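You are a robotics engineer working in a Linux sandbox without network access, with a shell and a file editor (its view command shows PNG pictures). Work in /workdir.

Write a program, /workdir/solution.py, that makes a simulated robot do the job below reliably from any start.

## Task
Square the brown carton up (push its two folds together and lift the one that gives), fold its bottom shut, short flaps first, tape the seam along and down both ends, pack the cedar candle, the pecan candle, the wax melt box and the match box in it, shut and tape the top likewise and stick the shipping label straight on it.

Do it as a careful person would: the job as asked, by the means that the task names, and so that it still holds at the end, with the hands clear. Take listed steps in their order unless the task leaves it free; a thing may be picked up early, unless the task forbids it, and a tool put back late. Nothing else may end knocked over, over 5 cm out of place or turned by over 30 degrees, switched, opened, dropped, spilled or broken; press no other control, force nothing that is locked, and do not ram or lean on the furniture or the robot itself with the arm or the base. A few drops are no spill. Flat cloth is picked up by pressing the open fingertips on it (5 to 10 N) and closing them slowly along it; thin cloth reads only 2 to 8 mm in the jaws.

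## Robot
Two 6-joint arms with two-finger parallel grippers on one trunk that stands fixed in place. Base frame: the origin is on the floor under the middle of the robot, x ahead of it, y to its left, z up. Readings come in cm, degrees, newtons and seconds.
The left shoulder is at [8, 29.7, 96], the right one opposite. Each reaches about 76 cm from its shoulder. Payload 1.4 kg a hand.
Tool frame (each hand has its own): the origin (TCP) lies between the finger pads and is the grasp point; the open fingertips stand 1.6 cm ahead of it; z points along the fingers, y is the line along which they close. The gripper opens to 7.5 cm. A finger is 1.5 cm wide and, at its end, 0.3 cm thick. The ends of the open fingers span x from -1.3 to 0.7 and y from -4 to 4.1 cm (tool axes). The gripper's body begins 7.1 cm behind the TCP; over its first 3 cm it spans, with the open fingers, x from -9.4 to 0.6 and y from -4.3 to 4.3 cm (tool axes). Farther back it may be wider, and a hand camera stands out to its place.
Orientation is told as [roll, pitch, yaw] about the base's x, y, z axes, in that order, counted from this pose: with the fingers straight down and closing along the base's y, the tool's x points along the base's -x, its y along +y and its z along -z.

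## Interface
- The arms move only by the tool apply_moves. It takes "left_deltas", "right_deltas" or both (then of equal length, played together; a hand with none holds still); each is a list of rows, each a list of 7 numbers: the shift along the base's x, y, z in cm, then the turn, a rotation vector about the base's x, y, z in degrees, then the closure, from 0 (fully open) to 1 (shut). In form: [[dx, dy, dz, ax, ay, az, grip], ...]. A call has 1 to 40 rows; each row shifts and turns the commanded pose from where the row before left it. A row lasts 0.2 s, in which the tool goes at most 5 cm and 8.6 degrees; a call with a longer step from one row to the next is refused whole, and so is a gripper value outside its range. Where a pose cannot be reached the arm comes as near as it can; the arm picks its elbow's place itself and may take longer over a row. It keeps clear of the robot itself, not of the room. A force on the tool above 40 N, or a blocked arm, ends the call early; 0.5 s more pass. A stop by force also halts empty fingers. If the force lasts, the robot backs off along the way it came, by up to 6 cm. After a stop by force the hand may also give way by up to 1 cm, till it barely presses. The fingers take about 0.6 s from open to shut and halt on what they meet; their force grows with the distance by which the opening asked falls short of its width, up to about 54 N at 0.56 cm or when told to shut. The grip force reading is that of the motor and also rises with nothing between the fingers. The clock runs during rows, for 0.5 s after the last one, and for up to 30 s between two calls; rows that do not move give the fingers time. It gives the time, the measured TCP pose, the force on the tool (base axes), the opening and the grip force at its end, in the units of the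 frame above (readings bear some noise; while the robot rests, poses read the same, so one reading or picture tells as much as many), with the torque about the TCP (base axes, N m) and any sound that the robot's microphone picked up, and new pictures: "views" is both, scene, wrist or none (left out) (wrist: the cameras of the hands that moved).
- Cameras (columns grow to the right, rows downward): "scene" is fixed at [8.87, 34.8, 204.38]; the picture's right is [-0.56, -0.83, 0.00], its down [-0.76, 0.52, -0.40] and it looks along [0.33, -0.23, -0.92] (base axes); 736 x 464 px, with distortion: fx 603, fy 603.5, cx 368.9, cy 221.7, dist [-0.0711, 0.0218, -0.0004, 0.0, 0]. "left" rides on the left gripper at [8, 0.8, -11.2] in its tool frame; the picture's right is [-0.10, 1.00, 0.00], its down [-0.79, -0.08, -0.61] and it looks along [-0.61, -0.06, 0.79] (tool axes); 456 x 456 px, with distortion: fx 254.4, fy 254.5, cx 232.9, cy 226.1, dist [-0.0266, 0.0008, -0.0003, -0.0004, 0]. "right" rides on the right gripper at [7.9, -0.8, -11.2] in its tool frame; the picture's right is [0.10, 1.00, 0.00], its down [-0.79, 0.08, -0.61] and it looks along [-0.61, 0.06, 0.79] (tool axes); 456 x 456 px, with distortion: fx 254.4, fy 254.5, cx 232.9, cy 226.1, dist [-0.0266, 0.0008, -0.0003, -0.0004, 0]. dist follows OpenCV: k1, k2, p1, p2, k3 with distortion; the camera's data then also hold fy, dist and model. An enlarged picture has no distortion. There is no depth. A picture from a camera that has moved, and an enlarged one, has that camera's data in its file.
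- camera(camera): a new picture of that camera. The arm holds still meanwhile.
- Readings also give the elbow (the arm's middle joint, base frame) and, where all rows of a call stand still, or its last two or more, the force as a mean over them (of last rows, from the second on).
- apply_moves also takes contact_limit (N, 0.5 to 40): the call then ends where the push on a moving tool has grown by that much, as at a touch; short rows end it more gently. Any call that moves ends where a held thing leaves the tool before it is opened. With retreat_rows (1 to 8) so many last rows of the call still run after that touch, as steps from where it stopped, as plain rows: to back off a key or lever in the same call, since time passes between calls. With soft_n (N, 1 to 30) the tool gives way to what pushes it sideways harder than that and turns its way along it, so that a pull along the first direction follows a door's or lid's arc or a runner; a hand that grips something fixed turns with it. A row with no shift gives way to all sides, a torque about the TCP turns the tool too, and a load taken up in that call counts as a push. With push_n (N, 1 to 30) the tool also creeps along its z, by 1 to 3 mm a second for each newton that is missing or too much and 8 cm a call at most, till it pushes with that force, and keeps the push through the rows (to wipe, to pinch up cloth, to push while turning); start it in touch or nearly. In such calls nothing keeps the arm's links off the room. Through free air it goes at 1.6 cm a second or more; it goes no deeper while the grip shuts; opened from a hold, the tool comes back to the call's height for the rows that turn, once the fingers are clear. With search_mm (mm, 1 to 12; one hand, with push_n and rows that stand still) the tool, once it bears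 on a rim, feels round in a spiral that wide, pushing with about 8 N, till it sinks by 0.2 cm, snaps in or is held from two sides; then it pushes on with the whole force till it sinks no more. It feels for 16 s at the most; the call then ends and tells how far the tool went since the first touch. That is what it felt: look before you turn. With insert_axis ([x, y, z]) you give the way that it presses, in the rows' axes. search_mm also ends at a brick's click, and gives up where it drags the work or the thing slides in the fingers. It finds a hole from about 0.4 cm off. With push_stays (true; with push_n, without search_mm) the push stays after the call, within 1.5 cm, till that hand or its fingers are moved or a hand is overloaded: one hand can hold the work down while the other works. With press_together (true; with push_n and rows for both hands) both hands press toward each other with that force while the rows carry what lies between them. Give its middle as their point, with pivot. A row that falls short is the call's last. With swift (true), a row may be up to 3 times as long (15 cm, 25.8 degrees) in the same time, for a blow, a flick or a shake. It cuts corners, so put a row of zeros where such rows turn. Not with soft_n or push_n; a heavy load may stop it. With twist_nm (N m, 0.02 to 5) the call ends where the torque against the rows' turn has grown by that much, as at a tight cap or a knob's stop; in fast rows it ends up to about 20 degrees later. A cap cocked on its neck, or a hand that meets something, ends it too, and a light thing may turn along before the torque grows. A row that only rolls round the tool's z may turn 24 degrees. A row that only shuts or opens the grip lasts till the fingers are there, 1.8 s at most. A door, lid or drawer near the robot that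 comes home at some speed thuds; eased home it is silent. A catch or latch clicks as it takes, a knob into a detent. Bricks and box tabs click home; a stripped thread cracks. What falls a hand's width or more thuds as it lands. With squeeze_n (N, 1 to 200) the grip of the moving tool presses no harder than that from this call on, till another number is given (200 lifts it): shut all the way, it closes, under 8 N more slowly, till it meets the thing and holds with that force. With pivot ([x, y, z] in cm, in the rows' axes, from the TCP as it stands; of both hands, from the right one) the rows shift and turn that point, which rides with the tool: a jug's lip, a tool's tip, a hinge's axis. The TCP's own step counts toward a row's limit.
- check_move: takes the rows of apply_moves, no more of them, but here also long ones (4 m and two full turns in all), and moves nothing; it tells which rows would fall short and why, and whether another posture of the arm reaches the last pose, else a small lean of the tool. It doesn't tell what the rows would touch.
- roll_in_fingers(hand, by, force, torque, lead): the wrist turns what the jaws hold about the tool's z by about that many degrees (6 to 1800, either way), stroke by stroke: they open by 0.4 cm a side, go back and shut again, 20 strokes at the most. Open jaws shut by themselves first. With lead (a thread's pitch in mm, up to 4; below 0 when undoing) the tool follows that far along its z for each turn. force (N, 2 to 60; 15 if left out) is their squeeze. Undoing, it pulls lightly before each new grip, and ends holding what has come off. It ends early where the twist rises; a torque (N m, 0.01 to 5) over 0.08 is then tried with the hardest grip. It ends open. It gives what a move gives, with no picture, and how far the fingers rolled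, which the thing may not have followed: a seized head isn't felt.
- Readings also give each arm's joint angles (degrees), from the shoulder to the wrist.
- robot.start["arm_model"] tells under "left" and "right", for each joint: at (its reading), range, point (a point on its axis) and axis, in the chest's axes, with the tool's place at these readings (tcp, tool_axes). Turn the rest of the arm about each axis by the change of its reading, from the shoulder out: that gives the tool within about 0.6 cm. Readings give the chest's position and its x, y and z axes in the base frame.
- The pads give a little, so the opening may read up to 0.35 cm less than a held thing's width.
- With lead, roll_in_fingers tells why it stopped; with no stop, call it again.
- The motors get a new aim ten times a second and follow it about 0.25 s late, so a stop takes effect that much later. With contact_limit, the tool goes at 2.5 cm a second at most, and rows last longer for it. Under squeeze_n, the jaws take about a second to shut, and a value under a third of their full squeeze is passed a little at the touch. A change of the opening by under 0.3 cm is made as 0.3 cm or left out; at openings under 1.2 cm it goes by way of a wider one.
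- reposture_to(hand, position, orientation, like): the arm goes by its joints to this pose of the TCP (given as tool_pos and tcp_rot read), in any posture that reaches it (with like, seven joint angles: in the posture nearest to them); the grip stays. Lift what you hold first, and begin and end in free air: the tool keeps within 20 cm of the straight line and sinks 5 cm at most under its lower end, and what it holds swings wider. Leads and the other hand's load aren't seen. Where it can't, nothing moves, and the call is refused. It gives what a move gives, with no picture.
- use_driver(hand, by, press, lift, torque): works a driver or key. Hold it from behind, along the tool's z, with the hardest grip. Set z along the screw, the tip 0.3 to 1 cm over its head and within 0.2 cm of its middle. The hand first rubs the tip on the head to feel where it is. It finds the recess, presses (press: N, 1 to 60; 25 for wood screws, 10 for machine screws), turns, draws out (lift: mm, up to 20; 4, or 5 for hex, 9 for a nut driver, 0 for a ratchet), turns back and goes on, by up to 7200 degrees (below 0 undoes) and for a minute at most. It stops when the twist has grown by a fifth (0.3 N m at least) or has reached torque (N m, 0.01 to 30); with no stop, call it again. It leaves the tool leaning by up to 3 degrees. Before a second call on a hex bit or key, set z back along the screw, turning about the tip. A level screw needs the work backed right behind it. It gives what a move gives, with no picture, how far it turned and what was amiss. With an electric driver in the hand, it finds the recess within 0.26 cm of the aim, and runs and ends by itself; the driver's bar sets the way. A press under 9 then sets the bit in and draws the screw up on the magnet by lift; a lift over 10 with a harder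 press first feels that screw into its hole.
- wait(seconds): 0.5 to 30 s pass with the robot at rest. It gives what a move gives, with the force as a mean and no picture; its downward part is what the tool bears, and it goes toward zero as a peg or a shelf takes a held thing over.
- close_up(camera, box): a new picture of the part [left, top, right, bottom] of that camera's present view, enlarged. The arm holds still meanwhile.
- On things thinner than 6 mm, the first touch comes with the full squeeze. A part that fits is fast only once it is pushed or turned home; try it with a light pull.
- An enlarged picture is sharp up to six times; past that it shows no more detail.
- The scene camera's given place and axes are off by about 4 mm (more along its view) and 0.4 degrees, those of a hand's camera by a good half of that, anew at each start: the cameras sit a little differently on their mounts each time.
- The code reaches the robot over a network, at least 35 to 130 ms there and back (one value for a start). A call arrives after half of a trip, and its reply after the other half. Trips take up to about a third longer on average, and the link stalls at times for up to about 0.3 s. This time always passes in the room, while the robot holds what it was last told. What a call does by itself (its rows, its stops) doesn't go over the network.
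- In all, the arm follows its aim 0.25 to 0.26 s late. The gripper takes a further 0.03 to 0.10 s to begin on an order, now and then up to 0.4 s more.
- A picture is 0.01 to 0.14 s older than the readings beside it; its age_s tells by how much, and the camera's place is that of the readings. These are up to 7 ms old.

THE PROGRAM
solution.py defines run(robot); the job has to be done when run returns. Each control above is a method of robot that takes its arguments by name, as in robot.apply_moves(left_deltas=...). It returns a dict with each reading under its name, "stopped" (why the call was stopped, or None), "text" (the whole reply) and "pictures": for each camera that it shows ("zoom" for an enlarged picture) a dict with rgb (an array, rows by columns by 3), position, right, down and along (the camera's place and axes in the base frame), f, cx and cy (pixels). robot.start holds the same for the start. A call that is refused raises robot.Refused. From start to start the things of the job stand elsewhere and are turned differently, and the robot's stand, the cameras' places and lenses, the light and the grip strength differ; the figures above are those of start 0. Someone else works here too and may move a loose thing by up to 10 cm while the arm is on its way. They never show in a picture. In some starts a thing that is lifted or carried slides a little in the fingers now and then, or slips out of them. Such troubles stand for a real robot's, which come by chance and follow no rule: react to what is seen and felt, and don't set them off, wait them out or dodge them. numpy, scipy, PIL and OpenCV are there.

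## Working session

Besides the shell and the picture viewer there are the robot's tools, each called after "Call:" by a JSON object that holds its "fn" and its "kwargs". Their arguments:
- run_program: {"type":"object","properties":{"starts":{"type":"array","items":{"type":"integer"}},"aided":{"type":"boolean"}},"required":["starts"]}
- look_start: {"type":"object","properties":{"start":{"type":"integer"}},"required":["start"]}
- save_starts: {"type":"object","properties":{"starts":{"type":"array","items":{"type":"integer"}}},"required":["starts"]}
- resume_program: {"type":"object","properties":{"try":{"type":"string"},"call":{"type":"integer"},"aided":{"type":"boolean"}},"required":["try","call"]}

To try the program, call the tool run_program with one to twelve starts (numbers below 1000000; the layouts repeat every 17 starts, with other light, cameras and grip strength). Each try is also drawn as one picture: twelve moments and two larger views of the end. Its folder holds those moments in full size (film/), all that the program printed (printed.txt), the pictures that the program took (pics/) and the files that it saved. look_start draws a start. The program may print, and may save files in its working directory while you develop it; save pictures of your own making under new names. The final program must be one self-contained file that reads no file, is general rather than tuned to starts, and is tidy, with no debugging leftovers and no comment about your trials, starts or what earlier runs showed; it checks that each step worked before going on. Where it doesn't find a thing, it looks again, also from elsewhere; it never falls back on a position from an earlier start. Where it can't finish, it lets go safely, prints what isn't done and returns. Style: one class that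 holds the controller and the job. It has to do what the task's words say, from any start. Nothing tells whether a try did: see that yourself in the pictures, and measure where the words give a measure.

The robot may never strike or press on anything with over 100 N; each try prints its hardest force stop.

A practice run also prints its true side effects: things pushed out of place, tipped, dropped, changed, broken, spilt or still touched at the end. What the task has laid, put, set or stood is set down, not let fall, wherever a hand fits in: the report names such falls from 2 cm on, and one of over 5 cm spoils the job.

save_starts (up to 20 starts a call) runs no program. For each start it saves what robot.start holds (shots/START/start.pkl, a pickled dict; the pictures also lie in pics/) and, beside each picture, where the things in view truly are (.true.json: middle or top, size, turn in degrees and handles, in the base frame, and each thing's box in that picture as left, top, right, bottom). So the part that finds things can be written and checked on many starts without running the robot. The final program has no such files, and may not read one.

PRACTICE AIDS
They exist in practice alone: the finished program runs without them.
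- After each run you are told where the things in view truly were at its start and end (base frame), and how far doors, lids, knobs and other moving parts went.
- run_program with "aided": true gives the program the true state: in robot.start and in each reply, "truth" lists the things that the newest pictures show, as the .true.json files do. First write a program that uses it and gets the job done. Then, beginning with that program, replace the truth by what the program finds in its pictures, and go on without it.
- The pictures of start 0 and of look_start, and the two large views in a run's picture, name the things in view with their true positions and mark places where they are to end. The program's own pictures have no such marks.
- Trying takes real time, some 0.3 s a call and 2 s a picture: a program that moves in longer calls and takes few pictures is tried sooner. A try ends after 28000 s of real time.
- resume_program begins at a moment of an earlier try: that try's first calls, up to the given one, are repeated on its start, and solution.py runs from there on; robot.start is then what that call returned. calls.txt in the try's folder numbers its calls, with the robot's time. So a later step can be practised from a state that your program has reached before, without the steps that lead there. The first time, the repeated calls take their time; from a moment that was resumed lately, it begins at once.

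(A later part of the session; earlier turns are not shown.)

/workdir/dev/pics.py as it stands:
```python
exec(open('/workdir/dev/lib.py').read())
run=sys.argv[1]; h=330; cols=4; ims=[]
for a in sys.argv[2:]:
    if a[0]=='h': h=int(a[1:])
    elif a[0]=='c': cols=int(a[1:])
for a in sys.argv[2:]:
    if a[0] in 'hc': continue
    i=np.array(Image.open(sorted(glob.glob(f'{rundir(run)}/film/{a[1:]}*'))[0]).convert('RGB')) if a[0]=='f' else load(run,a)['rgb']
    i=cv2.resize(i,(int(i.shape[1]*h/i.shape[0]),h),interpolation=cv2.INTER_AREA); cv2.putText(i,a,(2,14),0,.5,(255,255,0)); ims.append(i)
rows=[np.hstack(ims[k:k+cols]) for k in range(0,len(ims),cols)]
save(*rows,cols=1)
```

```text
truly, at the start (base frame, cm): brown carton middle [38.5, 8.9, 76.2], turned -81.0 degrees; cedar candle middle [49.5, 41.8, 78.3], turned -82.0 degrees; brown carton inside top [34.1, 8.2, 83.6], turned -81.0 degrees; pecan candle middle [43.0, 31.8, 78.3], turned -82.0 degrees; wax melt box middle [51.0, 32.9, 77.8], turned -82.0 degrees; match box middle [41.6, 40.8, 77.5], turned -82.0 degrees; shipping label middle [44.9, -26.5, 83.5], turned -75.0 degrees; brown carton back bottom flap middle [32.1, -6.8, 77.1], turned to 0.0 degrees (shut 90.0, open 0.0); brown carton front bottom flap middle [29.9, 7.5, 76.2], turned to 0.0 degrees (shut 90.0, open 0.0); brown carton left bottom flap middle [29.8, 10.8, 76.8], turned to 0.0 degrees (shut 90.0, open 0.0); brown carton back wall middle [40.8, -5.5, 77.1], turned to 178.0 degrees (shut 90.0, open 0.0); brown carton left wall middle [38.1, 12.1, 76.8], turned to 2.0 degrees (shut 90.0, open 0.0); order tray middle [46.2, 36.8, 76.6], turned -82.0 degrees; brown carton back top flap middle [49.4, -4.1, 77.1], turned to 0.0 degrees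 (shut 90.0, open 0.0); brown carton front top flap middle [47.2, 10.2, 76.2], turned to 0.0 degrees (shut 90.0, open 0.0); brown carton left top flap middle [46.3, 13.4, 76.8], turned to 0.0 degrees (shut 90.0, open 0.0)
truly, at the end (base frame, cm): brown carton middle [47.2, -7.1, 81.2], turned -145.0 degrees; shipping label middle [41.5, 1.3, 86.5], turned -55.0 degrees; order tray middle [46.2, 36.8, 76.6], turned -82.0 degrees; label feeder middle [47.4, -25.9, 79.7], turned -75.0 degrees; red tape gun middle [44.1, 54.9, 78.9], turned -2.0 degrees; brown carton right wall middle [34.2, -7.0, 81.2], turned to 90.2 degrees (shut 90.0, open 0.0); brown carton right top flap middle [37.2, -5.0, 85.9], turned to 89.9 degrees (shut 90.0, open 0.0); brown carton back wall middle [38.7, 5.2, 81.2], turned to 89.8 degrees (shut 90.0, open 0.0); brown carton back top flap middle [40.8, 2.1, 86.3], turned to 90.2 degrees (shut 90.0, open 0.0); brown carton front top flap middle [45.1, -4.0, 86.3], turned to 90.2 degrees (shut 90.0, open 0.0); blunt pencil middle [52.5, -60.1, 76.4], turned -91.0 degrees; brown carton left top flap middle [48.7, 3.1, 85.9], turned to 89.9 degrees (shut 90.0, open 0.0); blunt pencil middle [54.7, -60.1, 76.4], turned -90.0 degrees; brown carton left wall middle [51.7, 5.2, 81.2], turned to 90.2 degrees (shut 90.0, open 0.0); teal t-shirt middle [39.1, 73.9, 79.1], its own corners (two of the hem, then the upper outer ends) [[35.9, 72.8, 76.9], [38.5, 72.1, 76.1], [44.9, 65.3, 76.1], [36.4, 83.9, 76.2]], the middle of its top edge [43.5, 75.6, 76.2], 21% lying open; brown carton back bottom flap middle [40.8, 2.1, 76.2], turned to 90.0 degrees (shut 90.0, open 0.0)
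truly, parts that move: brown carton back bottom flap turns from 90 (shut) to 0 (open) degrees: 0 at the start, -1.1 to 90.9 on the way, 90 at the end; brown carton front bottom flap turns from 90 (shut) to 0 (open) degrees: 0 at the start, 0 to 90.8 on the way, 90 at the end; brown carton left bottom flap turns from 90 (shut) to 0 (open) degrees: 0 at the start, -0.4 to 172 on the way, 89.7 at the end; brown carton back wall turns from 90 (shut) to 0 (open) degrees: 178 at the start, 45 to 178 on the way, 89.8 at the end; brown carton left wall turns from 90 (shut) to 0 (open) degrees: 2 at the start, 2 to 135 on the way, 90.2 at the end; brown carton back top flap turns from 90 (shut) to 0 (open) degrees: 0 at the start, -1.3 to 90.7 on the way, 90.2 at the end; brown carton front top flap turns from 90 (shut) to 0 (open) degrees: 0 at the start, -1.3 to 90.7 on the way, 90.2 at the end; brown carton left top flap turns from 90 (shut) to 0 (open) degrees: 0 at the start, -0.2 to 161.8 on the way, 89.9 at the end
The carton is packed, taped and labelled.

start 235: the program ran to its end; ended at 1555 s after 789 calls; force stops 0; side effects: none; picture: runs/108_start235/film.png
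truly, at the start (base frame, cm): brown carton middle [37.9, 0.7, 76.2], turned -86.0 degrees; cedar candle middle [30.2, 20.3, 78.3], turned 82.0 degrees; brown carton inside top [33.5, 0.4, 83.6], turned -86.0 degrees; pecan candle middle [39.2, 28.1, 78.3], turned 82.0 degrees; wax melt box middle [31.3, 29.2, 77.8], turned 82.0 degrees; match box middle [38.1, 19.1, 77.5], turned 82.0 degrees; shipping label middle [34.1, -33.3, 83.5], turned -94.0 degrees; brown carton back bottom flap middle [30.1, -14.3, 77.1], turned to 0.0 degrees (shut 90.0, open 0.0); brown carton front bottom flap middle [29.2, 0.1, 76.2], turned to 0.0 degrees (shut 90.0, open 0.0); brown carton left bottom flap middle [29.4, 3.4, 76.8], turned to 0.0 degrees (shut 90.0, open 0.0); brown carton back wall middle [38.9, -13.8, 77.1], turned to 178.0 degrees (shut 90.0, open 0.0); teal t-shirt middle [34.1, 63.9, 79.1], its own corners (two of the hem, then the upper outer ends) [[30.9, 62.8, 76.9], [33.5, 62.2, 76.1], [39.9, 55.3, 76.1], [31.4, 73.9, 76.2]], the middle of its top edge [38.4, 65.6, 76.2], 21% lying open; brown carton left wall middle [37.7, 3.9, 76.8], turned to 2.0 degrees (shut 90.0, open 0.0); red tape gun middle [38.8, 43.7, 78.9], turned 4.0 degrees; brown carton back top flap middle [47.6, -13.2, 77.1], turned to 0.0 degrees (shut 90.0, open 0.0); brown carton front top flap middle [46.7, 1.2, 76.2], turned to 0.0 degrees (shut 90.0, open 0.0)
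truly, at the end (base frame, cm): brown carton middle [44.1, -6.8, 81.2], turned -143.0 degrees; shipping label middle [37.8, 0.9, 86.5], turned -54.0 degrees; label feeder middle [36.7, -33.5, 79.7], turned -94.0 degrees; red tape gun middle [37.4, 43.3, 78.9], turned 4.0 degrees; order tray middle [35.1, 24.3, 76.6], turned 81.0 degrees; teal t-shirt middle [34.1, 63.9, 79.1], its own corners (two of the hem, then the upper outer ends) [[30.9, 62.8, 76.9], [33.5, 62.2, 76.1], [39.9, 55.3, 76.1], [31.4, 73.9, 76.2]], the middle of its top edge [38.4, 65.6, 76.2], 21% lying open; brown carton right wall middle [31.0, -7.5, 81.2], turned to 88.7 degrees (shut 90.0, open 0.0); brown carton right top flap middle [33.9, -5.2, 85.9], turned to 89.9 degrees (shut 90.0, open 0.0); brown carton back wall middle [34.8, 4.8, 81.2], turned to 91.3 degrees (shut 90.0, open 0.0); brown carton back top flap middle [37.1, 1.8, 86.3], turned to 90.2 degrees (shut 90.0, open 0.0); brown carton front top flap middle [41.9, -3.9, 86.3], turned to 90.2 degrees (shut 90.0, open 0.0); folded booklet middle [56.0, 53.0, 76.1], turned 5.0 degrees; brown carton left top flap middle [45.1, 3.2, 85.9], turned to 89.9 degrees (shut 90.0, open 0.0); brown carton left wall middle [47.9, 5.5, 81.2], turned to 88.7 degrees (shut 90.0, open 0.0); rubber stamp middle [65.0, -37.0, 79.9], turned -90.0 degrees
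truly, parts that move: brown carton back bottom flap turns from 90 (shut) to 0 (open) degrees: 0 at the start, -0.5 to 90.4 on the way, 90 at the end; brown carton front bottom flap turns from 90 (shut) to 0 (open) degrees: 0 at the start, 0 to 90.5 on the way, 90 at the end; brown carton left bottom flap turns from 90 (shut) to 0 (open) degrees: 0 at the start, -0.7 to 172 on the way, 89.7 at the end; brown carton back wall turns from 90 (shut) to 0 (open) degrees: 178 at the start, 45 to 178 on the way, 91.3 at the end; brown carton left wall turns from 90 (shut) to 0 (open) degrees: 2 at the start, 2 to 135 on the way, 88.7 at the end; brown carton back top flap turns from 90 (shut) to 0 (open) degrees: 0 at the start, -1.1 to 90.4 on the way, 90.2 at the end; brown carton front top flap turns from 90 (shut) to 0 (open) degrees: 0 at the start, -2 to 90.4 on the way, 90.2 at the end; brown carton left top flap turns from 90 (shut) to 0 (open) degrees: 0 at the start, 0 to 161.6 on the way, 89.9 at the end
The carton is packed, taped and labelled.

start 236: the program ran to its end; ended at 1559 s after 761 calls; force stops 0; side effects: none; picture: runs/108_start236/film.png
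truly, at the start (base frame, cm): brown carton middle [42.7, 1.0, 76.2], turned -66.0 degrees; cedar candle middle [41.2, 21.8, 78.3], turned 88.0 degrees; brown carton inside top [38.6, -0.8, 83.6], turned -66.0 degrees; pecan candle middle [49.2, 30.6, 78.3], turned 88.0 degrees; wax melt box middle [41.2, 30.8, 77.8], turned 88.0 degrees; match box middle [49.2, 21.5, 77.5], turned 88.0 degrees; shipping label middle [46.9, -34.2, 83.5], turned -81.0 degrees; order tray middle [45.3, 26.2, 76.6], turned 88.0 degrees; brown carton left bottom flap middle [33.7, 0.6, 76.8], turned to 0.0 degrees (shut 90.0, open 0.0); brown carton front bottom flap middle [34.7, -2.6, 76.2], turned to 0.0 degrees (shut 90.0, open 0.0); brown carton back bottom flap middle [40.5, -15.8, 77.1], turned to 0.0 degrees (shut 90.0, open 0.0); brown carton left wall middle [41.4, 4.0, 76.8], turned to 2.0 degrees (shut 90.0, open 0.0); brown carton left top flap middle [49.0, 7.3, 76.8], turned to 0.0 degrees (shut 90.0, open 0.0); red tape gun middle [51.3, 44.6, 78.9], turned 2.0 degrees; brown carton front top flap middle [50.7, 4.5, 76.2], turned to 0.0 degrees (shut 90.0, open 0.0); brown carton back wall middle [48.5, -12.3, 77.1], turned to 178.0 degrees (shut 90.0, open 0.0)
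truly, at the end (base frame, cm): brown carton middle [48.8, -7.1, 81.2], turned -144.0 degrees; shipping label middle [43.1, 1.0, 86.5], turned -54.0 degrees; label feeder middle [49.4, -33.8, 79.7], turned -81.0 degrees; order tray middle [45.3, 26.2, 76.6], turned 88.0 degrees; red tape gun middle [49.5, 44.2, 78.9], turned 2.0 degrees; brown carton right wall middle [35.9, -7.3, 81.2], turned to 90.4 degrees (shut 90.0, open 0.0); brown carton right top flap middle [38.9, -5.2, 85.9], turned to 89.9 degrees (shut 90.0, open 0.0); teal t-shirt middle [44.1, 64.0, 79.0], its own corners (two of the hem, then the upper outer ends) [[40.9, 62.8, 76.9], [43.5, 62.1, 76.1], [50.0, 55.3, 76.1], [41.4, 73.9, 76.2]], the middle of its top edge [48.5, 65.6, 76.2], 21% lying open; brown carton back wall middle [40.2, 5.0, 81.2], turned to 89.6 degrees (shut 90.0, open 0.0); brown carton back top flap middle [42.4, 2.0, 86.3], turned to 90.2 degrees (shut 90.0, open 0.0); brown carton front top flap middle [46.7, -4.1, 86.3], turned to 90.2 degrees (shut 90.0, open 0.0); brown carton right bottom flap middle [38.9, -5.2, 76.5], turned to 89.7 degrees (shut 90.0, open 0.0); brown carton left top flap middle [50.2, 3.1, 85.9], turned to 89.9 degrees (shut 90.0, open 0.0)
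truly, parts that move: brown carton left bottom flap turns from 90 (shut) to 0 (open) degrees: 0 at the start, -0.4 to 172 on the way, 89.7 at the end; brown carton front bottom flap turns from 90 (shut) to 0 (open) degrees: 0 at the start, 0 to 90.6 on the way, 90 at the end; brown carton back bottom flap turns from 90 (shut) to 0 (open) degrees: 0 at the start, -0.7 to 90.6 on the way, 90 at the end; brown carton left wall turns from 90 (shut) to 0 (open) degrees: 2 at the start, 2 to 135 on the way, 90.4 at the end; brown carton left top flap turns from 90 (shut) to 0 (open) degrees: 0 at the start, -0.3 to 154.7 on the way, 89.9 at the end; brown carton front top flap turns from 90 (shut) to 0 (open) degrees: 0 at the start, -1.7 to 90.4 on the way, 90.2 at the end; brown carton back wall turns from 90 (shut) to 0 (open) degrees: 178 at the start, 45 to 178 on the way, 89.6 at the end; brown carton back top flap turns from 90 (shut) to 0 (open) degrees: 0 at the start, -1.7 to 90.4 on the way, 90.2 at the end
The carton is packed, taped and labelled.

start 237: the program ran to its end; ended at 1554 s after 758 calls; force stops 0; side effects: none; picture: runs/108_start237/film.png
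truly, at the start (base frame, cm): brown carton middle [46.5, 17.2, 76.2], turned -90.0 degrees; cedar candle middle [57.5, 44.5, 78.3], turned -90.0 degrees; brown carton inside top [42.0, 17.2, 83.6], turned -90.0 degrees; pecan candle middle [49.7, 35.5, 78.3], turned -90.0 degrees; wax melt box middle [57.7, 35.5, 77.8], turned -90.0 degrees; match box middle [49.5, 44.6, 77.5], turned -90.0 degrees; shipping label middle [50.9, -19.5, 83.5], turned -90.0 degrees; brown carton back bottom flap middle [37.7, 2.7, 77.1], turned to 0.0 degrees (shut 90.0, open 0.0); brown carton left bottom flap middle [38.1, 20.5, 76.8], turned to 0.0 degrees (shut 90.0, open 0.0); brown carton front bottom flap middle [37.7, 17.2, 76.2], turned to 0.0 degrees (shut 90.0, open 0.0); brown carton back wall middle [46.5, 2.7, 77.1], turned to 178.0 degrees (shut 90.0, open 0.0); brown carton left wall middle [46.5, 20.5, 76.8], turned to 2.0 degrees (shut 90.0, open 0.0); order tray middle [53.5, 40.0, 76.6], turned -90.0 degrees; brown carton left top flap middle [54.9, 20.5, 76.8], turned to 0.0 degrees (shut 90.0, open 0.0); brown carton back top flap middle [55.3, 2.7, 77.1], turned to 0.0 degrees (shut 90.0, open 0.0); brown carton front top flap middle [55.3, 17.2, 76.2], turned to 0.0 degrees (shut 90.0, open 0.0)
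truly, at the end (base frame, cm): brown carton middle [48.7, -6.0, 81.2], turned -144.0 degrees; shipping label middle [42.7, 2.1, 86.5], turned -53.0 degrees; order tray middle [53.5, 40.0, 76.6], turned -90.0 degrees; brown carton right wall middle [35.6, -6.3, 81.2], turned to 88.9 degrees (shut 90.0, open 0.0); brown carton right top flap middle [38.5, -4.1, 85.9], turned to 89.9 degrees (shut 90.0, open 0.0); label feeder middle [53.5, -19.5, 79.7], turned -90.0 degrees; red tape gun middle [49.0, 58.0, 78.9], turned 1.0 degrees; brown carton back wall middle [39.8, 5.9, 81.2], turned to 91.1 degrees (shut 90.0, open 0.0); brown carton back top flap middle [41.9, 2.9, 86.3], turned to 90.2 degrees (shut 90.0, open 0.0); brown carton front top flap middle [46.5, -3.0, 86.3], turned to 90.2 degrees (shut 90.0, open 0.0); brown carton right bottom flap middle [38.5, -4.1, 76.5], turned to 89.7 degrees (shut 90.0, open 0.0); blunt pencil middle [57.5, -55.1, 76.4], turned -91.0 degrees; brown carton left top flap middle [49.9, 4.0, 85.9], turned to 89.9 degrees (shut 90.0, open 0.0); blunt pencil middle [59.7, -55.1, 76.4], turned -90.0 degrees
truly, parts that move: brown carton back bottom flap turns from 90 (shut) to 0 (open) degrees: 0 at the start, 0 to 90.4 on the way, 90 at the end; brown carton left bottom flap turns from 90 (shut) to 0 (open) degrees: 0 at the start, -0.4 to 172 on the way, 89.7 at the end; brown carton front bottom flap turns from 90 (shut) to 0 (open) degrees: 0 at the start, 0 to 90.4 on the way, 90 at the end; brown carton back wall turns from 90 (shut) to 0 (open) degrees: 178 at the start, 45 to 178 on the way, 91.1 at the end; brown carton left wall turns from 90 (shut) to 0 (open) degrees: 2 at the start, 2 to 135 on the way, 88.9 at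 the end; brown carton left top flap turns from 90 (shut) to 0 (open) degrees: 0 at the start, 0 to 161.7 on the way, 89.9 at the end; brown carton back top flap turns from 90 (shut) to 0 (open) degrees: 0 at the start, -0.9 to 90.4 on the way, 90.2 at the end; brown carton front top flap turns from 90 (shut) to 0 (open) degrees: 0 at the start, -2.4 to 90.4 on the way, 90.2 at the end
The carton is packed, taped and labelled.

start 238: the program ran to its end; ended at 1571 s after 752 calls; force stops 0; side effects: none; picture: runs/108_start238/film.png
truly, at the start (base frame, cm): brown carton middle [46.5, 7.2, 76.2], turned -90.0 degrees; cedar candle middle [57.5, 34.5, 78.3], turned -90.0 degrees; brown carton inside top [42.0, 7.2, 83.6], turned -90.0 degrees; pecan candle middle [49.7, 25.5, 78.3], turned -90.0 degrees; wax melt box middle [57.7, 25.5, 77.8], turned -90.0 degrees; match box middle [49.5, 34.6, 77.5], turned -90.0 degrees; shipping label middle [50.9, -29.5, 83.5], turned -90.0 degrees; brown carton back bottom flap middle [37.7, -7.3, 77.1], turned to 0.0 degrees (shut 90.0, open 0.0); brown carton left bottom flap middle [38.1, 10.5, 76.8], turned to 0.0 degrees (shut 90.0, open 0.0); brown carton front bottom flap middle [37.7, 7.2, 76.2], turned to 0.0 degrees (shut 90.0, open 0.0); brown carton back wall middle [46.5, -7.3, 77.1], turned to 178.0 degrees (shut 90.0, open 0.0); brown carton left wall middle [46.5, 10.5, 76.8], turned to 2.0 degrees (shut 90.0, open 0.0); order tray middle [53.5, 30.0, 76.6], turned -90.0 degrees; brown carton left top flap middle [54.9, 10.5, 76.8], turned to 0.0 degrees (shut 90.0, open 0.0); brown carton back top flap middle [55.3, -7.3, 77.1], turned to 0.0 degrees (shut 90.0, open 0.0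); red tape gun middle [50.0, 48.5, 78.9], turned 0.0 degrees
truly, at the end (base frame, cm): brown carton middle [49.3, -6.7, 81.2], turned -135.0 degrees; shipping label middle [42.0, 0.5, 86.5], turned -44.0 degrees; red tape gun middle [48.1, 47.9, 78.9], turned 0.0 degrees; label feeder middle [53.5, -29.5, 79.7], turned -90.0 degrees; brown carton right wall middle [36.5, -9.1, 81.2], turned to 90.2 degrees (shut 90.0, open 0.0); brown carton right top flap middle [39.1, -6.5, 85.9], turned to 89.9 degrees (shut 90.0, open 0.0); order tray middle [53.5, 30.0, 76.6], turned -90.0 degrees; brown carton back wall middle [38.7, 3.8, 81.2], turned to 89.8 degrees (shut 90.0, open 0.0); brown carton front top flap middle [46.6, -4.1, 86.3], turned to 90.2 degrees (shut 90.0, open 0.0); brown carton back top flap middle [41.3, 1.2, 86.3], turned to 90.2 degrees (shut 90.0, open 0.0); teal t-shirt middle [44.1, 68.9, 79.1], its own corners (two of the hem, then the upper outer ends) [[40.9, 67.8, 76.9], [43.5, 67.2, 76.1], [49.9, 60.3, 76.1], [41.4, 78.9, 76.2]], the middle of its top edge [48.4, 70.6, 76.2], 21% lying open; brown carton left top flap middle [48.9, 3.5, 85.9], turned to 89.9 degrees (shut 90.0, open 0.0); brown carton left wall middle [51.5, 6.2, 81.2], turned to 90.2 degrees (shut 90.0, open 0.0)
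truly, parts that move: brown carton back bottom flap turns from 90 (shut) to 0 (open) degrees: 0 at the start, -0.4 to 90.5 on the way, 90 at the end; brown carton left bottom flap turns from 90 (shut) to 0 (open) degrees: 0 at the start, -0.2 to 172 on the way, 89.7 at the end; brown carton front bottom flap turns from 90 (shut) to 0 (open) degrees: 0 at the start, 0 to 90.5 on the way, 90 at the end; brown carton back wall turns from 90 (shut) to 0 (open) degrees: 178 at the start, 45 to 178 on the way, 89.8 at the end; brown carton left wall turns from 90 (shut) to 0 (open) degrees: 2 at the start, 2 to 135 on the way, 90.2 at the end; brown carton left top flap turns from 90 (shut) to 0 (open) degrees: 0 at the start, 0 to 159 on the way, 89.9 at the end; brown carton back top flap turns from 90 (shut) to 0 (open) degrees: 0 at the start, -1.3 to 90.4 on the way, 90.2 at the end; brown carton front top flap turns from 90 (shut) to 0 (open) degrees: 0 at the start, -1.8 to 90.3 on the way, 90.2 at the end
The carton is packed, taped and labelled.

start 239: the program ran to its end; ended at 1627 s after 768 calls; force stops 0; side effects: none; picture: runs/108_start239/film.png
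truly, at the start (base frame, cm): brown carton middle [36.5, 2.2, 76.2], turned -90.0 degrees; cedar candle middle [47.5, 29.5, 78.3], turned -90.0 degrees; brown carton inside top [32.0, 2.2, 83.6], turned -90.0 degrees; pecan candle middle [39.7, 20.5, 78.3], turned -90.0 degrees; wax melt box middle [47.7, 20.5, 77.8], turned -90.0 degrees; match box middle [39.5, 29.6, 77.5], turned -90.0 degrees; shipping label middle [40.9, -34.5, 83.5], turned -90.0 degrees; brown carton back bottom flap middle [27.7, -12.3, 77.1], turned to 0.0 degrees (shut 90.0, open 0.0); brown carton front bottom flap middle [27.7, 2.2, 76.2], turned to 0.0 degrees (shut 90.0, open 0.0); brown carton left bottom flap middle [28.1, 5.5, 76.8], turned to 0.0 degrees (shut 90.0, open 0.0); brown carton right bottom flap middle [28.1, -15.6, 76.4], turned to -0.0 degrees (shut 90.0, open 0.0); brown carton back wall middle [36.5, -12.3, 77.1], turned to 178.0 degrees (shut 90.0, open 0.0); order tray middle [43.5, 25.0, 76.6], turned -90.0 degrees; brown carton left wall middle [36.5, 5.5, 76.8], turned to 2.0 degrees (shut 90.0, open 0.0); brown carton right wall middle [36.5, -15.6, 76.4], turned to 2.0 degrees (shut 90.0, open 0.0); brown carton back top flap middle [45.3, -12.3, 77.1], turned to 0.0 degrees (shut 90.0, open 0.0)
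truly, at the end (base frame, cm): brown carton middle [47.1, -7.2, 81.2], turned -144.0 degrees; pecan candle middle [41.6, -3.5, 78.5], turned -81.0 degrees; shipping label middle [41.1, 0.5, 86.5], turned -56.0 degrees; red tape gun middle [38.4, 43.2, 78.9], turned 1.0 degrees; order tray middle [43.5, 25.0, 76.6], turned -90.0 degrees; teal t-shirt middle [34.1, 63.9, 79.1], its own corners (two of the hem, then the upper outer ends) [[30.9, 62.8, 76.9], [33.5, 62.1, 76.1], [39.9, 55.3, 76.1], [31.4, 73.9, 76.2]], the middle of its top edge [38.5, 65.6, 76.2], 21% lying open; brown carton back wall middle [38.2, 4.7, 81.2], turned to 91.3 degrees (shut 90.0, open 0.0); brown carton back top flap middle [40.3, 1.7, 86.3], turned to 90.2 degrees (shut 90.0, open 0.0); folded booklet middle [56.0, 53.0, 76.1], turned 5.0 degrees; label feeder middle [43.5, -34.5, 79.7], turned -90.0 degrees; brown carton left top flap middle [48.4, 2.8, 85.9], turned to 89.9 degrees (shut 90.0, open 0.0)
truly, parts that move: brown carton back bottom flap turns from 90 (shut) to 0 (open) degrees: 0 at the start, -1.2 to 90.6 on the way, 90 at the end; brown carton front bottom flap turns from 90 (shut) to 0 (open) degrees: 0 at the start, 0 to 90.6 on the way, 90 at the end; brown carton left bottom flap turns from 90 (shut) to 0 (open) degrees: 0 at the start, -0.2 to 172 on the way, 89.7 at the end; brown carton right bottom flap turns from 90 (shut) to 0 (open) degrees: -0 at the start, -0 to 172 on the way, 89.7 at the end; brown carton back wall turns from 90 (shut) to 0 (open) degrees: 178 at the start, 45 to 178 on the way, 91.3 at the end; brown carton left wall turns from 90 (shut) to 0 (open) degrees: 2 at the start, 2 to 135 on the way, 88.7 at the end; brown carton right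 wall turns from 90 (shut) to 0 (open) degrees: 2 at the start, 2 to 135 on the way, 88.7 at the end; brown carton back top flap turns from 90 (shut) to 0 (open) degrees: 0 at the start, -1.6 to 90.4 on the way, 90.2 at the end
The carton is packed, taped and labelled.

start 240: the program ran to its end; ended at 955 s after 497 calls; force stops 0; side effects: order tray was pushed out of place; picture: runs/108_start240/film.png
truly, at the start (base frame, cm): brown carton middle [52.1, 3.2, 76.2], turned -102.0 degrees; cedar candle middle [63.1, 30.2, 78.3], turned -89.0 degrees; brown carton inside top [47.7, 4.1, 83.6], turned -102.0 degrees; pecan candle middle [55.4, 21.1, 78.3], turned -89.0 degrees; wax melt box middle [63.4, 21.2, 77.8], turned -89.0 degrees; match box middle [55.1, 30.2, 77.5], turned -89.0 degrees; shipping label middle [54.4, -29.1, 83.5], turned -95.0 degrees; brown carton back bottom flap middle [40.6, -9.3, 77.1], turned to 0.0 degrees (shut 90.0, open 0.0); brown carton front bottom flap middle [43.5, 4.9, 76.2], turned to 0.0 degrees (shut 90.0, open 0.0); brown carton back wall middle [49.2, -11.0, 77.1], turned to 178.0 degrees (shut 90.0, open 0.0); brown carton left bottom flap middle [44.5, 8.0, 76.8], turned to 0.0 degrees (shut 90.0, open 0.0); brown carton left wall middle [52.7, 6.4, 76.8], turned to 2.0 degrees (shut 90.0, open 0.0); brown carton back top flap middle [57.7, -12.8, 77.1], turned to 0.0 degrees (shut 90.0, open 0.0); teal t-shirt middle [49.1, 63.9, 79.1], its own corners (two of the hem, then the upper outer ends) [[45.9, 62.8, 76.9], [48.5, 62.2, 76.1], [54.9, 55.3, 76.1], [46.4, 73.9, 76.2]], the middle of its top edge [53.4, 65.6, 76.2], 21% lying open; brown carton front top flap middle [60.7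, 1.4, 76.2], turned to 0.0 degrees (shut 90.0, open 0.0); red tape gun middle [53.8, 44.3, 78.9], turned 1.0 degrees
truly, at the end (base frame, cm): brown carton middle [50.9, -0.3, 81.2], turned -123.0 degrees; cedar candle middle [68.1, 34.1, 78.3], turned -95.0 degrees; brown carton inside top [44.7, 3.8, 76.8], turned -123.0 degrees; pecan candle middle [59.6, 25.7, 78.3], turned -95.0 degrees; wax melt box middle [67.6, 25.1, 77.8], turned -95.0 degrees; match box middle [45.4, 9.3, 77.8], turned -137.0 degrees; shipping label middle [54.4, -29.1, 83.5], turned -95.0 degrees; brown carton back top flap middle [38.3, 7.6, 90.0], turned to 0.7 degrees (shut 90.0, open 0.0); brown carton right top flap middle [38.7, -5.2, 89.6], turned to -0.0 degrees (shut 90.0, open 0.0); brown carton left top flap middle [50.4, 12.6, 89.6], turned to 0.3 degrees (shut 90.0, open 0.0); red tape gun middle [53.2, 44.3, 79.1], turned 3.0 degrees; label feeder middle [57.0, -29.3, 79.7], turned -95.0 degrees; brown carton back wall middle [38.3, 7.7, 81.2], turned to 91.3 degrees (shut 90.0, open 0.0); brown carton right wall middle [38.7, -5.2, 81.2], turned to 88.7 degrees (shut 90.0, open 0.0); brown carton left wall middle [50.4, 12.6, 81.2], turned to 88.7 degrees (shut 90.0, open 0.0); teal t-shirt middle [49.1, 64.0, 79.0], its own corners (two of the hem, then the upper outer ends) [[45.9, 62.8, 76.9], [48.5, 62.2, 76.1], [54.9, 55.3, 76.1], [46.4, 73.9, 76.2]], the middle of its top edge [53.4, 65.6, 76.2], 21% lying open
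truly, parts that move: brown carton back bottom flap turns from 90 (shut) to 0 (open) degrees: 0 at the start, -1.1 to 90.5 on the way, 90.3 at the end; brown carton front bottom flap turns from 90 (shut) to 0 (open) degrees: 0 at the start, 0 to 90.6 on the way, 90.3 at the end; brown carton back wall turns from 90 (shut) to 0 (open) degrees: 178 at the start, 45 to 178 on the way, 91.3 at the end; brown carton left bottom flap turns from 90 (shut) to 0 (open) degrees: 0 at the start, -0.1 to 172 on the way, 90 at the end; brown carton left wall turns from 90 (shut) to 0 (open) degrees: 2 at the start, 2 to 135 on the way, 88.7 at the end; brown carton back top flap turns from 90 (shut) to 0 (open) degrees: 0 at the start, -1.6 to 8.1 on the way, 0.7 at the end; brown carton front top flap turns from 90 (shut) to 0 (open) degrees: 0 at the start, -2.2 to 7.3 on the way, -1.3 at the end; brown carton left top flap turns from 90 (shut) to 0 (open) degrees: 0 at the start, 0 to 0.3 on the way, 0.3 at the end
Could not square the carton up: the carton does not stay square.
Could not pack the wax melt box: the left hand cannot reach its next place.
Could not pack the wax melt box: the left hand cannot reach its next place.
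Could not pack the wax melt box: the left hand cannot reach its next place.
Could not pack the wax melt box: the left hand cannot reach its next place.
Could not pack the wax melt box: the left hand cannot reach its next place.
Could not pack the wax melt box: the left hand cannot reach its next place.
Not done: pack the wax melt box, pack the cedar candle, pack the pecan candle, fold the top shut, tape the top, put the tape gun back, lay the label on, press the label on

start 241: the program ran to its end; ended at 1687 s after 823 calls; force stops 0; side effects: none; picture: runs/108_start241/film.png
truly, at the start (base frame, cm): cedar candle middle [62.6, 40.3, 78.3], turned -90.0 degrees; brown carton inside top [42.9, 11.1, 83.6], turned -95.0 degrees; pecan candle middle [54.7, 31.4, 78.3], turned -90.0 degrees; wax melt box middle [62.7, 31.3, 77.8], turned -90.0 degrees; match box middle [54.6, 40.5, 77.5], turned -90.0 degrees; shipping label middle [53.7, -23.6, 83.5], turned -103.0 degrees; brown carton back bottom flap middle [37.3, -3.0, 77.1], turned to 0.0 degrees (shut 90.0, open 0.0); brown carton back wall middle [46.1, -3.8, 77.1], turned to 178.0 degrees (shut 90.0, open 0.0); brown carton front bottom flap middle [38.6, 11.4, 76.2], turned to 0.0 degrees (shut 90.0, open 0.0); brown carton left bottom flap middle [39.3, 14.7, 76.8], turned to 0.0 degrees (shut 90.0, open 0.0); brown carton back top flap middle [54.8, -4.5, 77.1], turned to 0.0 degrees (shut 90.0, open 0.0); brown carton left wall middle [47.6, 13.9, 76.8], turned to 2.0 degrees (shut 90.0, open 0.0); brown carton front top flap middle [56.1, 9.9, 76.2], turned to 0.0 degrees (shut 90.0, open 0.0); label feeder middle [56.2, -24.1, 79.7], turned -103.0 degrees; brown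 carton left top flap middle [56.0, 13.2, 76.8], turned to 0.0 degrees (shut 90.0, open 0.0); teal t-shirt middle [49.1, 73.9, 79.1], its own corners (two of the hem, then the upper outer ends) [[45.9, 72.8, 76.9], [48.5, 72.1, 76.1], [54.9, 65.3, 76.1], [46.4, 83.9, 76.2]], the middle of its top edge [53.5, 75.6, 76.2], 21% lying open
truly, at the end (base frame, cm): brown carton middle [48.7, -7.8, 81.2], turned -147.0 degrees; shipping label middle [42.8, 0.8, 86.5], turned -57.0 degrees; brown carton right wall middle [35.5, -7.4, 81.2], turned to 88.9 degrees (shut 90.0, open 0.0); brown carton right top flap middle [38.6, -5.4, 85.9], turned to 89.9 degrees (shut 90.0, open 0.0); label feeder middle [56.2, -24.1, 79.7], turned -103.0 degrees; order tray middle [58.6, 35.9, 76.6], turned -90.0 degrees; brown carton front top flap middle [46.6, -4.7, 86.3], turned to 90.2 degrees (shut 90.0, open 0.0); brown carton back wall middle [40.3, 4.6, 81.2], turned to 91.1 degrees (shut 90.0, open 0.0); brown carton back top flap middle [42.4, 1.5, 86.3], turned to 90.2 degrees (shut 90.0, open 0.0); red tape gun middle [55.8, 55.0, 78.9], turned -6.0 degrees; brown carton left top flap middle [50.4, 2.2, 85.9], turned to 89.9 degrees (shut 90.0, open 0.0)
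truly, parts that move: brown carton back bottom flap turns from 90 (shut) to 0 (open) degrees: 0 at the start, -1.3 to 90.6 on the way, 90 at the end; brown carton back wall turns from 90 (shut) to 0 (open) degrees: 178 at the start, 45 to 178 on the way, 91.1 at the end; brown carton front bottom flap turns from 90 (shut) to 0 (open) degrees: 0 at the start, 0 to 90.6 on the way, 90 at the end; brown carton left bottom flap turns from 90 (shut) to 0 (open) degrees: 0 at the start, -0.4 to 172 on the way, 89.7 at the end; brown carton back top flap turns from 90 (shut) to 0 (open) degrees: 0 at the start, -4.8 to 90.4 on the way, 90.2 at the end; brown carton left wall turns from 90 (shut) to 0 (open) degrees: 2 at the start, 2 to 135 on the way, 88.9 at the end; brown carton front top flap turns from 90 (shut) to 0 (open) degrees: 0 at the start, -6 to 90.4 on the way, 90.2 at the end; brown carton left top flap turns from 90 (shut) to 0 (open) degrees: 0 at the start, -2.3 to 161.5 on the way, 89.9 at the end
The carton is packed, taped and labelled.

start 242: the program ran to its end; ended at 1515 s after 730 calls; force stops 0; side effects: none; picture: runs/108_start242/film.png
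truly, at the start (base frame, cm): cedar candle middle [57.5, 39.5, 78.3], turned -90.0 degrees; brown carton inside top [44.7, 12.0, 83.6], turned -99.0 degrees; pecan candle middle [49.7, 30.5, 78.3], turned -90.0 degrees; wax melt box middle [57.7, 30.5, 77.8], turned -90.0 degrees; match box middle [49.5, 39.6, 77.5], turned -90.0 degrees; shipping label middle [48.6, -24.2, 83.5], turned -85.0 degrees; brown carton back bottom flap middle [38.1, -1.6, 77.1], turned to 0.0 degrees (shut 90.0, open 0.0); brown carton back wall middle [46.7, -3.0, 77.1], turned to 178.0 degrees (shut 90.0, open 0.0); brown carton front bottom flap middle [40.4, 12.7, 76.2], turned to 0.0 degrees (shut 90.0, open 0.0); brown carton left bottom flap middle [41.3, 15.8, 76.8], turned to 0.0 degrees (shut 90.0, open 0.0); brown carton back top flap middle [55.4, -4.4, 77.1], turned to 0.0 degrees (shut 90.0, open 0.0); red tape gun middle [47.0, 54.2, 78.9], turned 1.0 degrees; label feeder middle [51.2, -24.0, 79.7], turned -85.0 degrees; brown carton left wall middle [49.6, 14.5, 76.8], turned to 2.0 degrees (shut 90.0, open 0.0); teal t-shirt middle [44.1, 73.9, 79.1], its own corners (two of the hem, then the upper outer ends) [[40.9, 72.8, 76.9], [43.5, 72.1, 76.1], [49.9, 65.3, 76.1], [41.4, 83.9, 76.2]], the middle of its top edge [48.5, 75.6, 76.2], 21% lying open; brown carton front top flap middle [57.7, 9.9, 76.2], turned to 0.0 degrees (shut 90.0, open 0.0)
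truly, at the end (base frame, cm): brown carton middle [49.6, -6.7, 81.2], turned -142.0 degrees; shipping label middle [43.2, 1.2, 86.5], turned -52.0 degrees; label feeder middle [51.2, -24.0, 79.7], turned -85.0 degrees; red tape gun middle [46.3, 54.1, 78.9], turned 0.0 degrees; order tray middle [53.6, 35.0, 76.6], turned -90.0 degrees; brown carton right wall middle [36.5, -7.4, 81.2], turned to 88.8 degrees (shut 90.0, open 0.0); brown carton right top flap middle [39.4, -5.1, 85.9], turned to 89.9 degrees (shut 90.0, open 0.0); brown carton back wall middle [40.3, 4.9, 81.2], turned to 91.2 degrees (shut 90.0, open 0.0); brown carton front top flap middle [47.3, -3.8, 86.3], turned to 90.2 degrees (shut 90.0, open 0.0); brown carton back top flap middle [42.6, 2.0, 86.3], turned to 90.2 degrees (shut 90.0, open 0.0); brown carton left top flap middle [50.5, 3.3, 85.9], turned to 89.9 degrees (shut 90.0, open 0.0)
truly, parts that move: brown carton back bottom flap turns from 90 (shut) to 0 (open) degrees: 0 at the start, -1.1 to 90.5 on the way, 90 at the end; brown carton back wall turns from 90 (shut) to 0 (open) degrees: 178 at the start, 45 to 178 on the way, 91.2 at the end; brown carton front bottom flap turns from 90 (shut) to 0 (open) degrees: 0 at the start, 0 to 90.5 on the way, 90 at the end; brown carton left bottom flap turns from 90 (shut) to 0 (open) degrees: 0 at the start, 0 to 172 on the way, 89.7 at the end; brown carton back top flap turns from 90 (shut) to 0 (open) degrees: 0 at the start, -1.4 to 90.4 on the way, 90.2 at the end; brown carton left wall turns from 90 (shut) to 0 (open) degrees: 2 at the start, 2 to 135 on the way, 88.8 at the end; brown carton front top flap turns from 90 (shut) to 0 (open) degrees: 0 at the start, -2.5 to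 90.4 on the way, 90.2 at the end; brown carton left top flap turns from 90 (shut) to 0 (open) degrees: 0 at the start, -0.1 to 161.4 on the way, 89.9 at the end
The carton is packed, taped and labelled.
```

```bash
cd /workdir && cp solution.py bak/solution_108.py && P=$(ls runs/108_start240/pics | grep zoom.png | sort -n | awk -F_ '$1>48 && $1<260 {print $1"_"}' | head -24 | tr '\n' ' '); echo $P; python3 dev/pics.py 108.240 $P h215 c6
```

```text
053_ 061_ 066_ 091_ 101_ 109_ 117_ 123_ 131_ 140_ 164_ 173_ 177_ 185_ 189_ 201_ 207_ 216_ 223_ 232_ 237_ 246_ 251_
```

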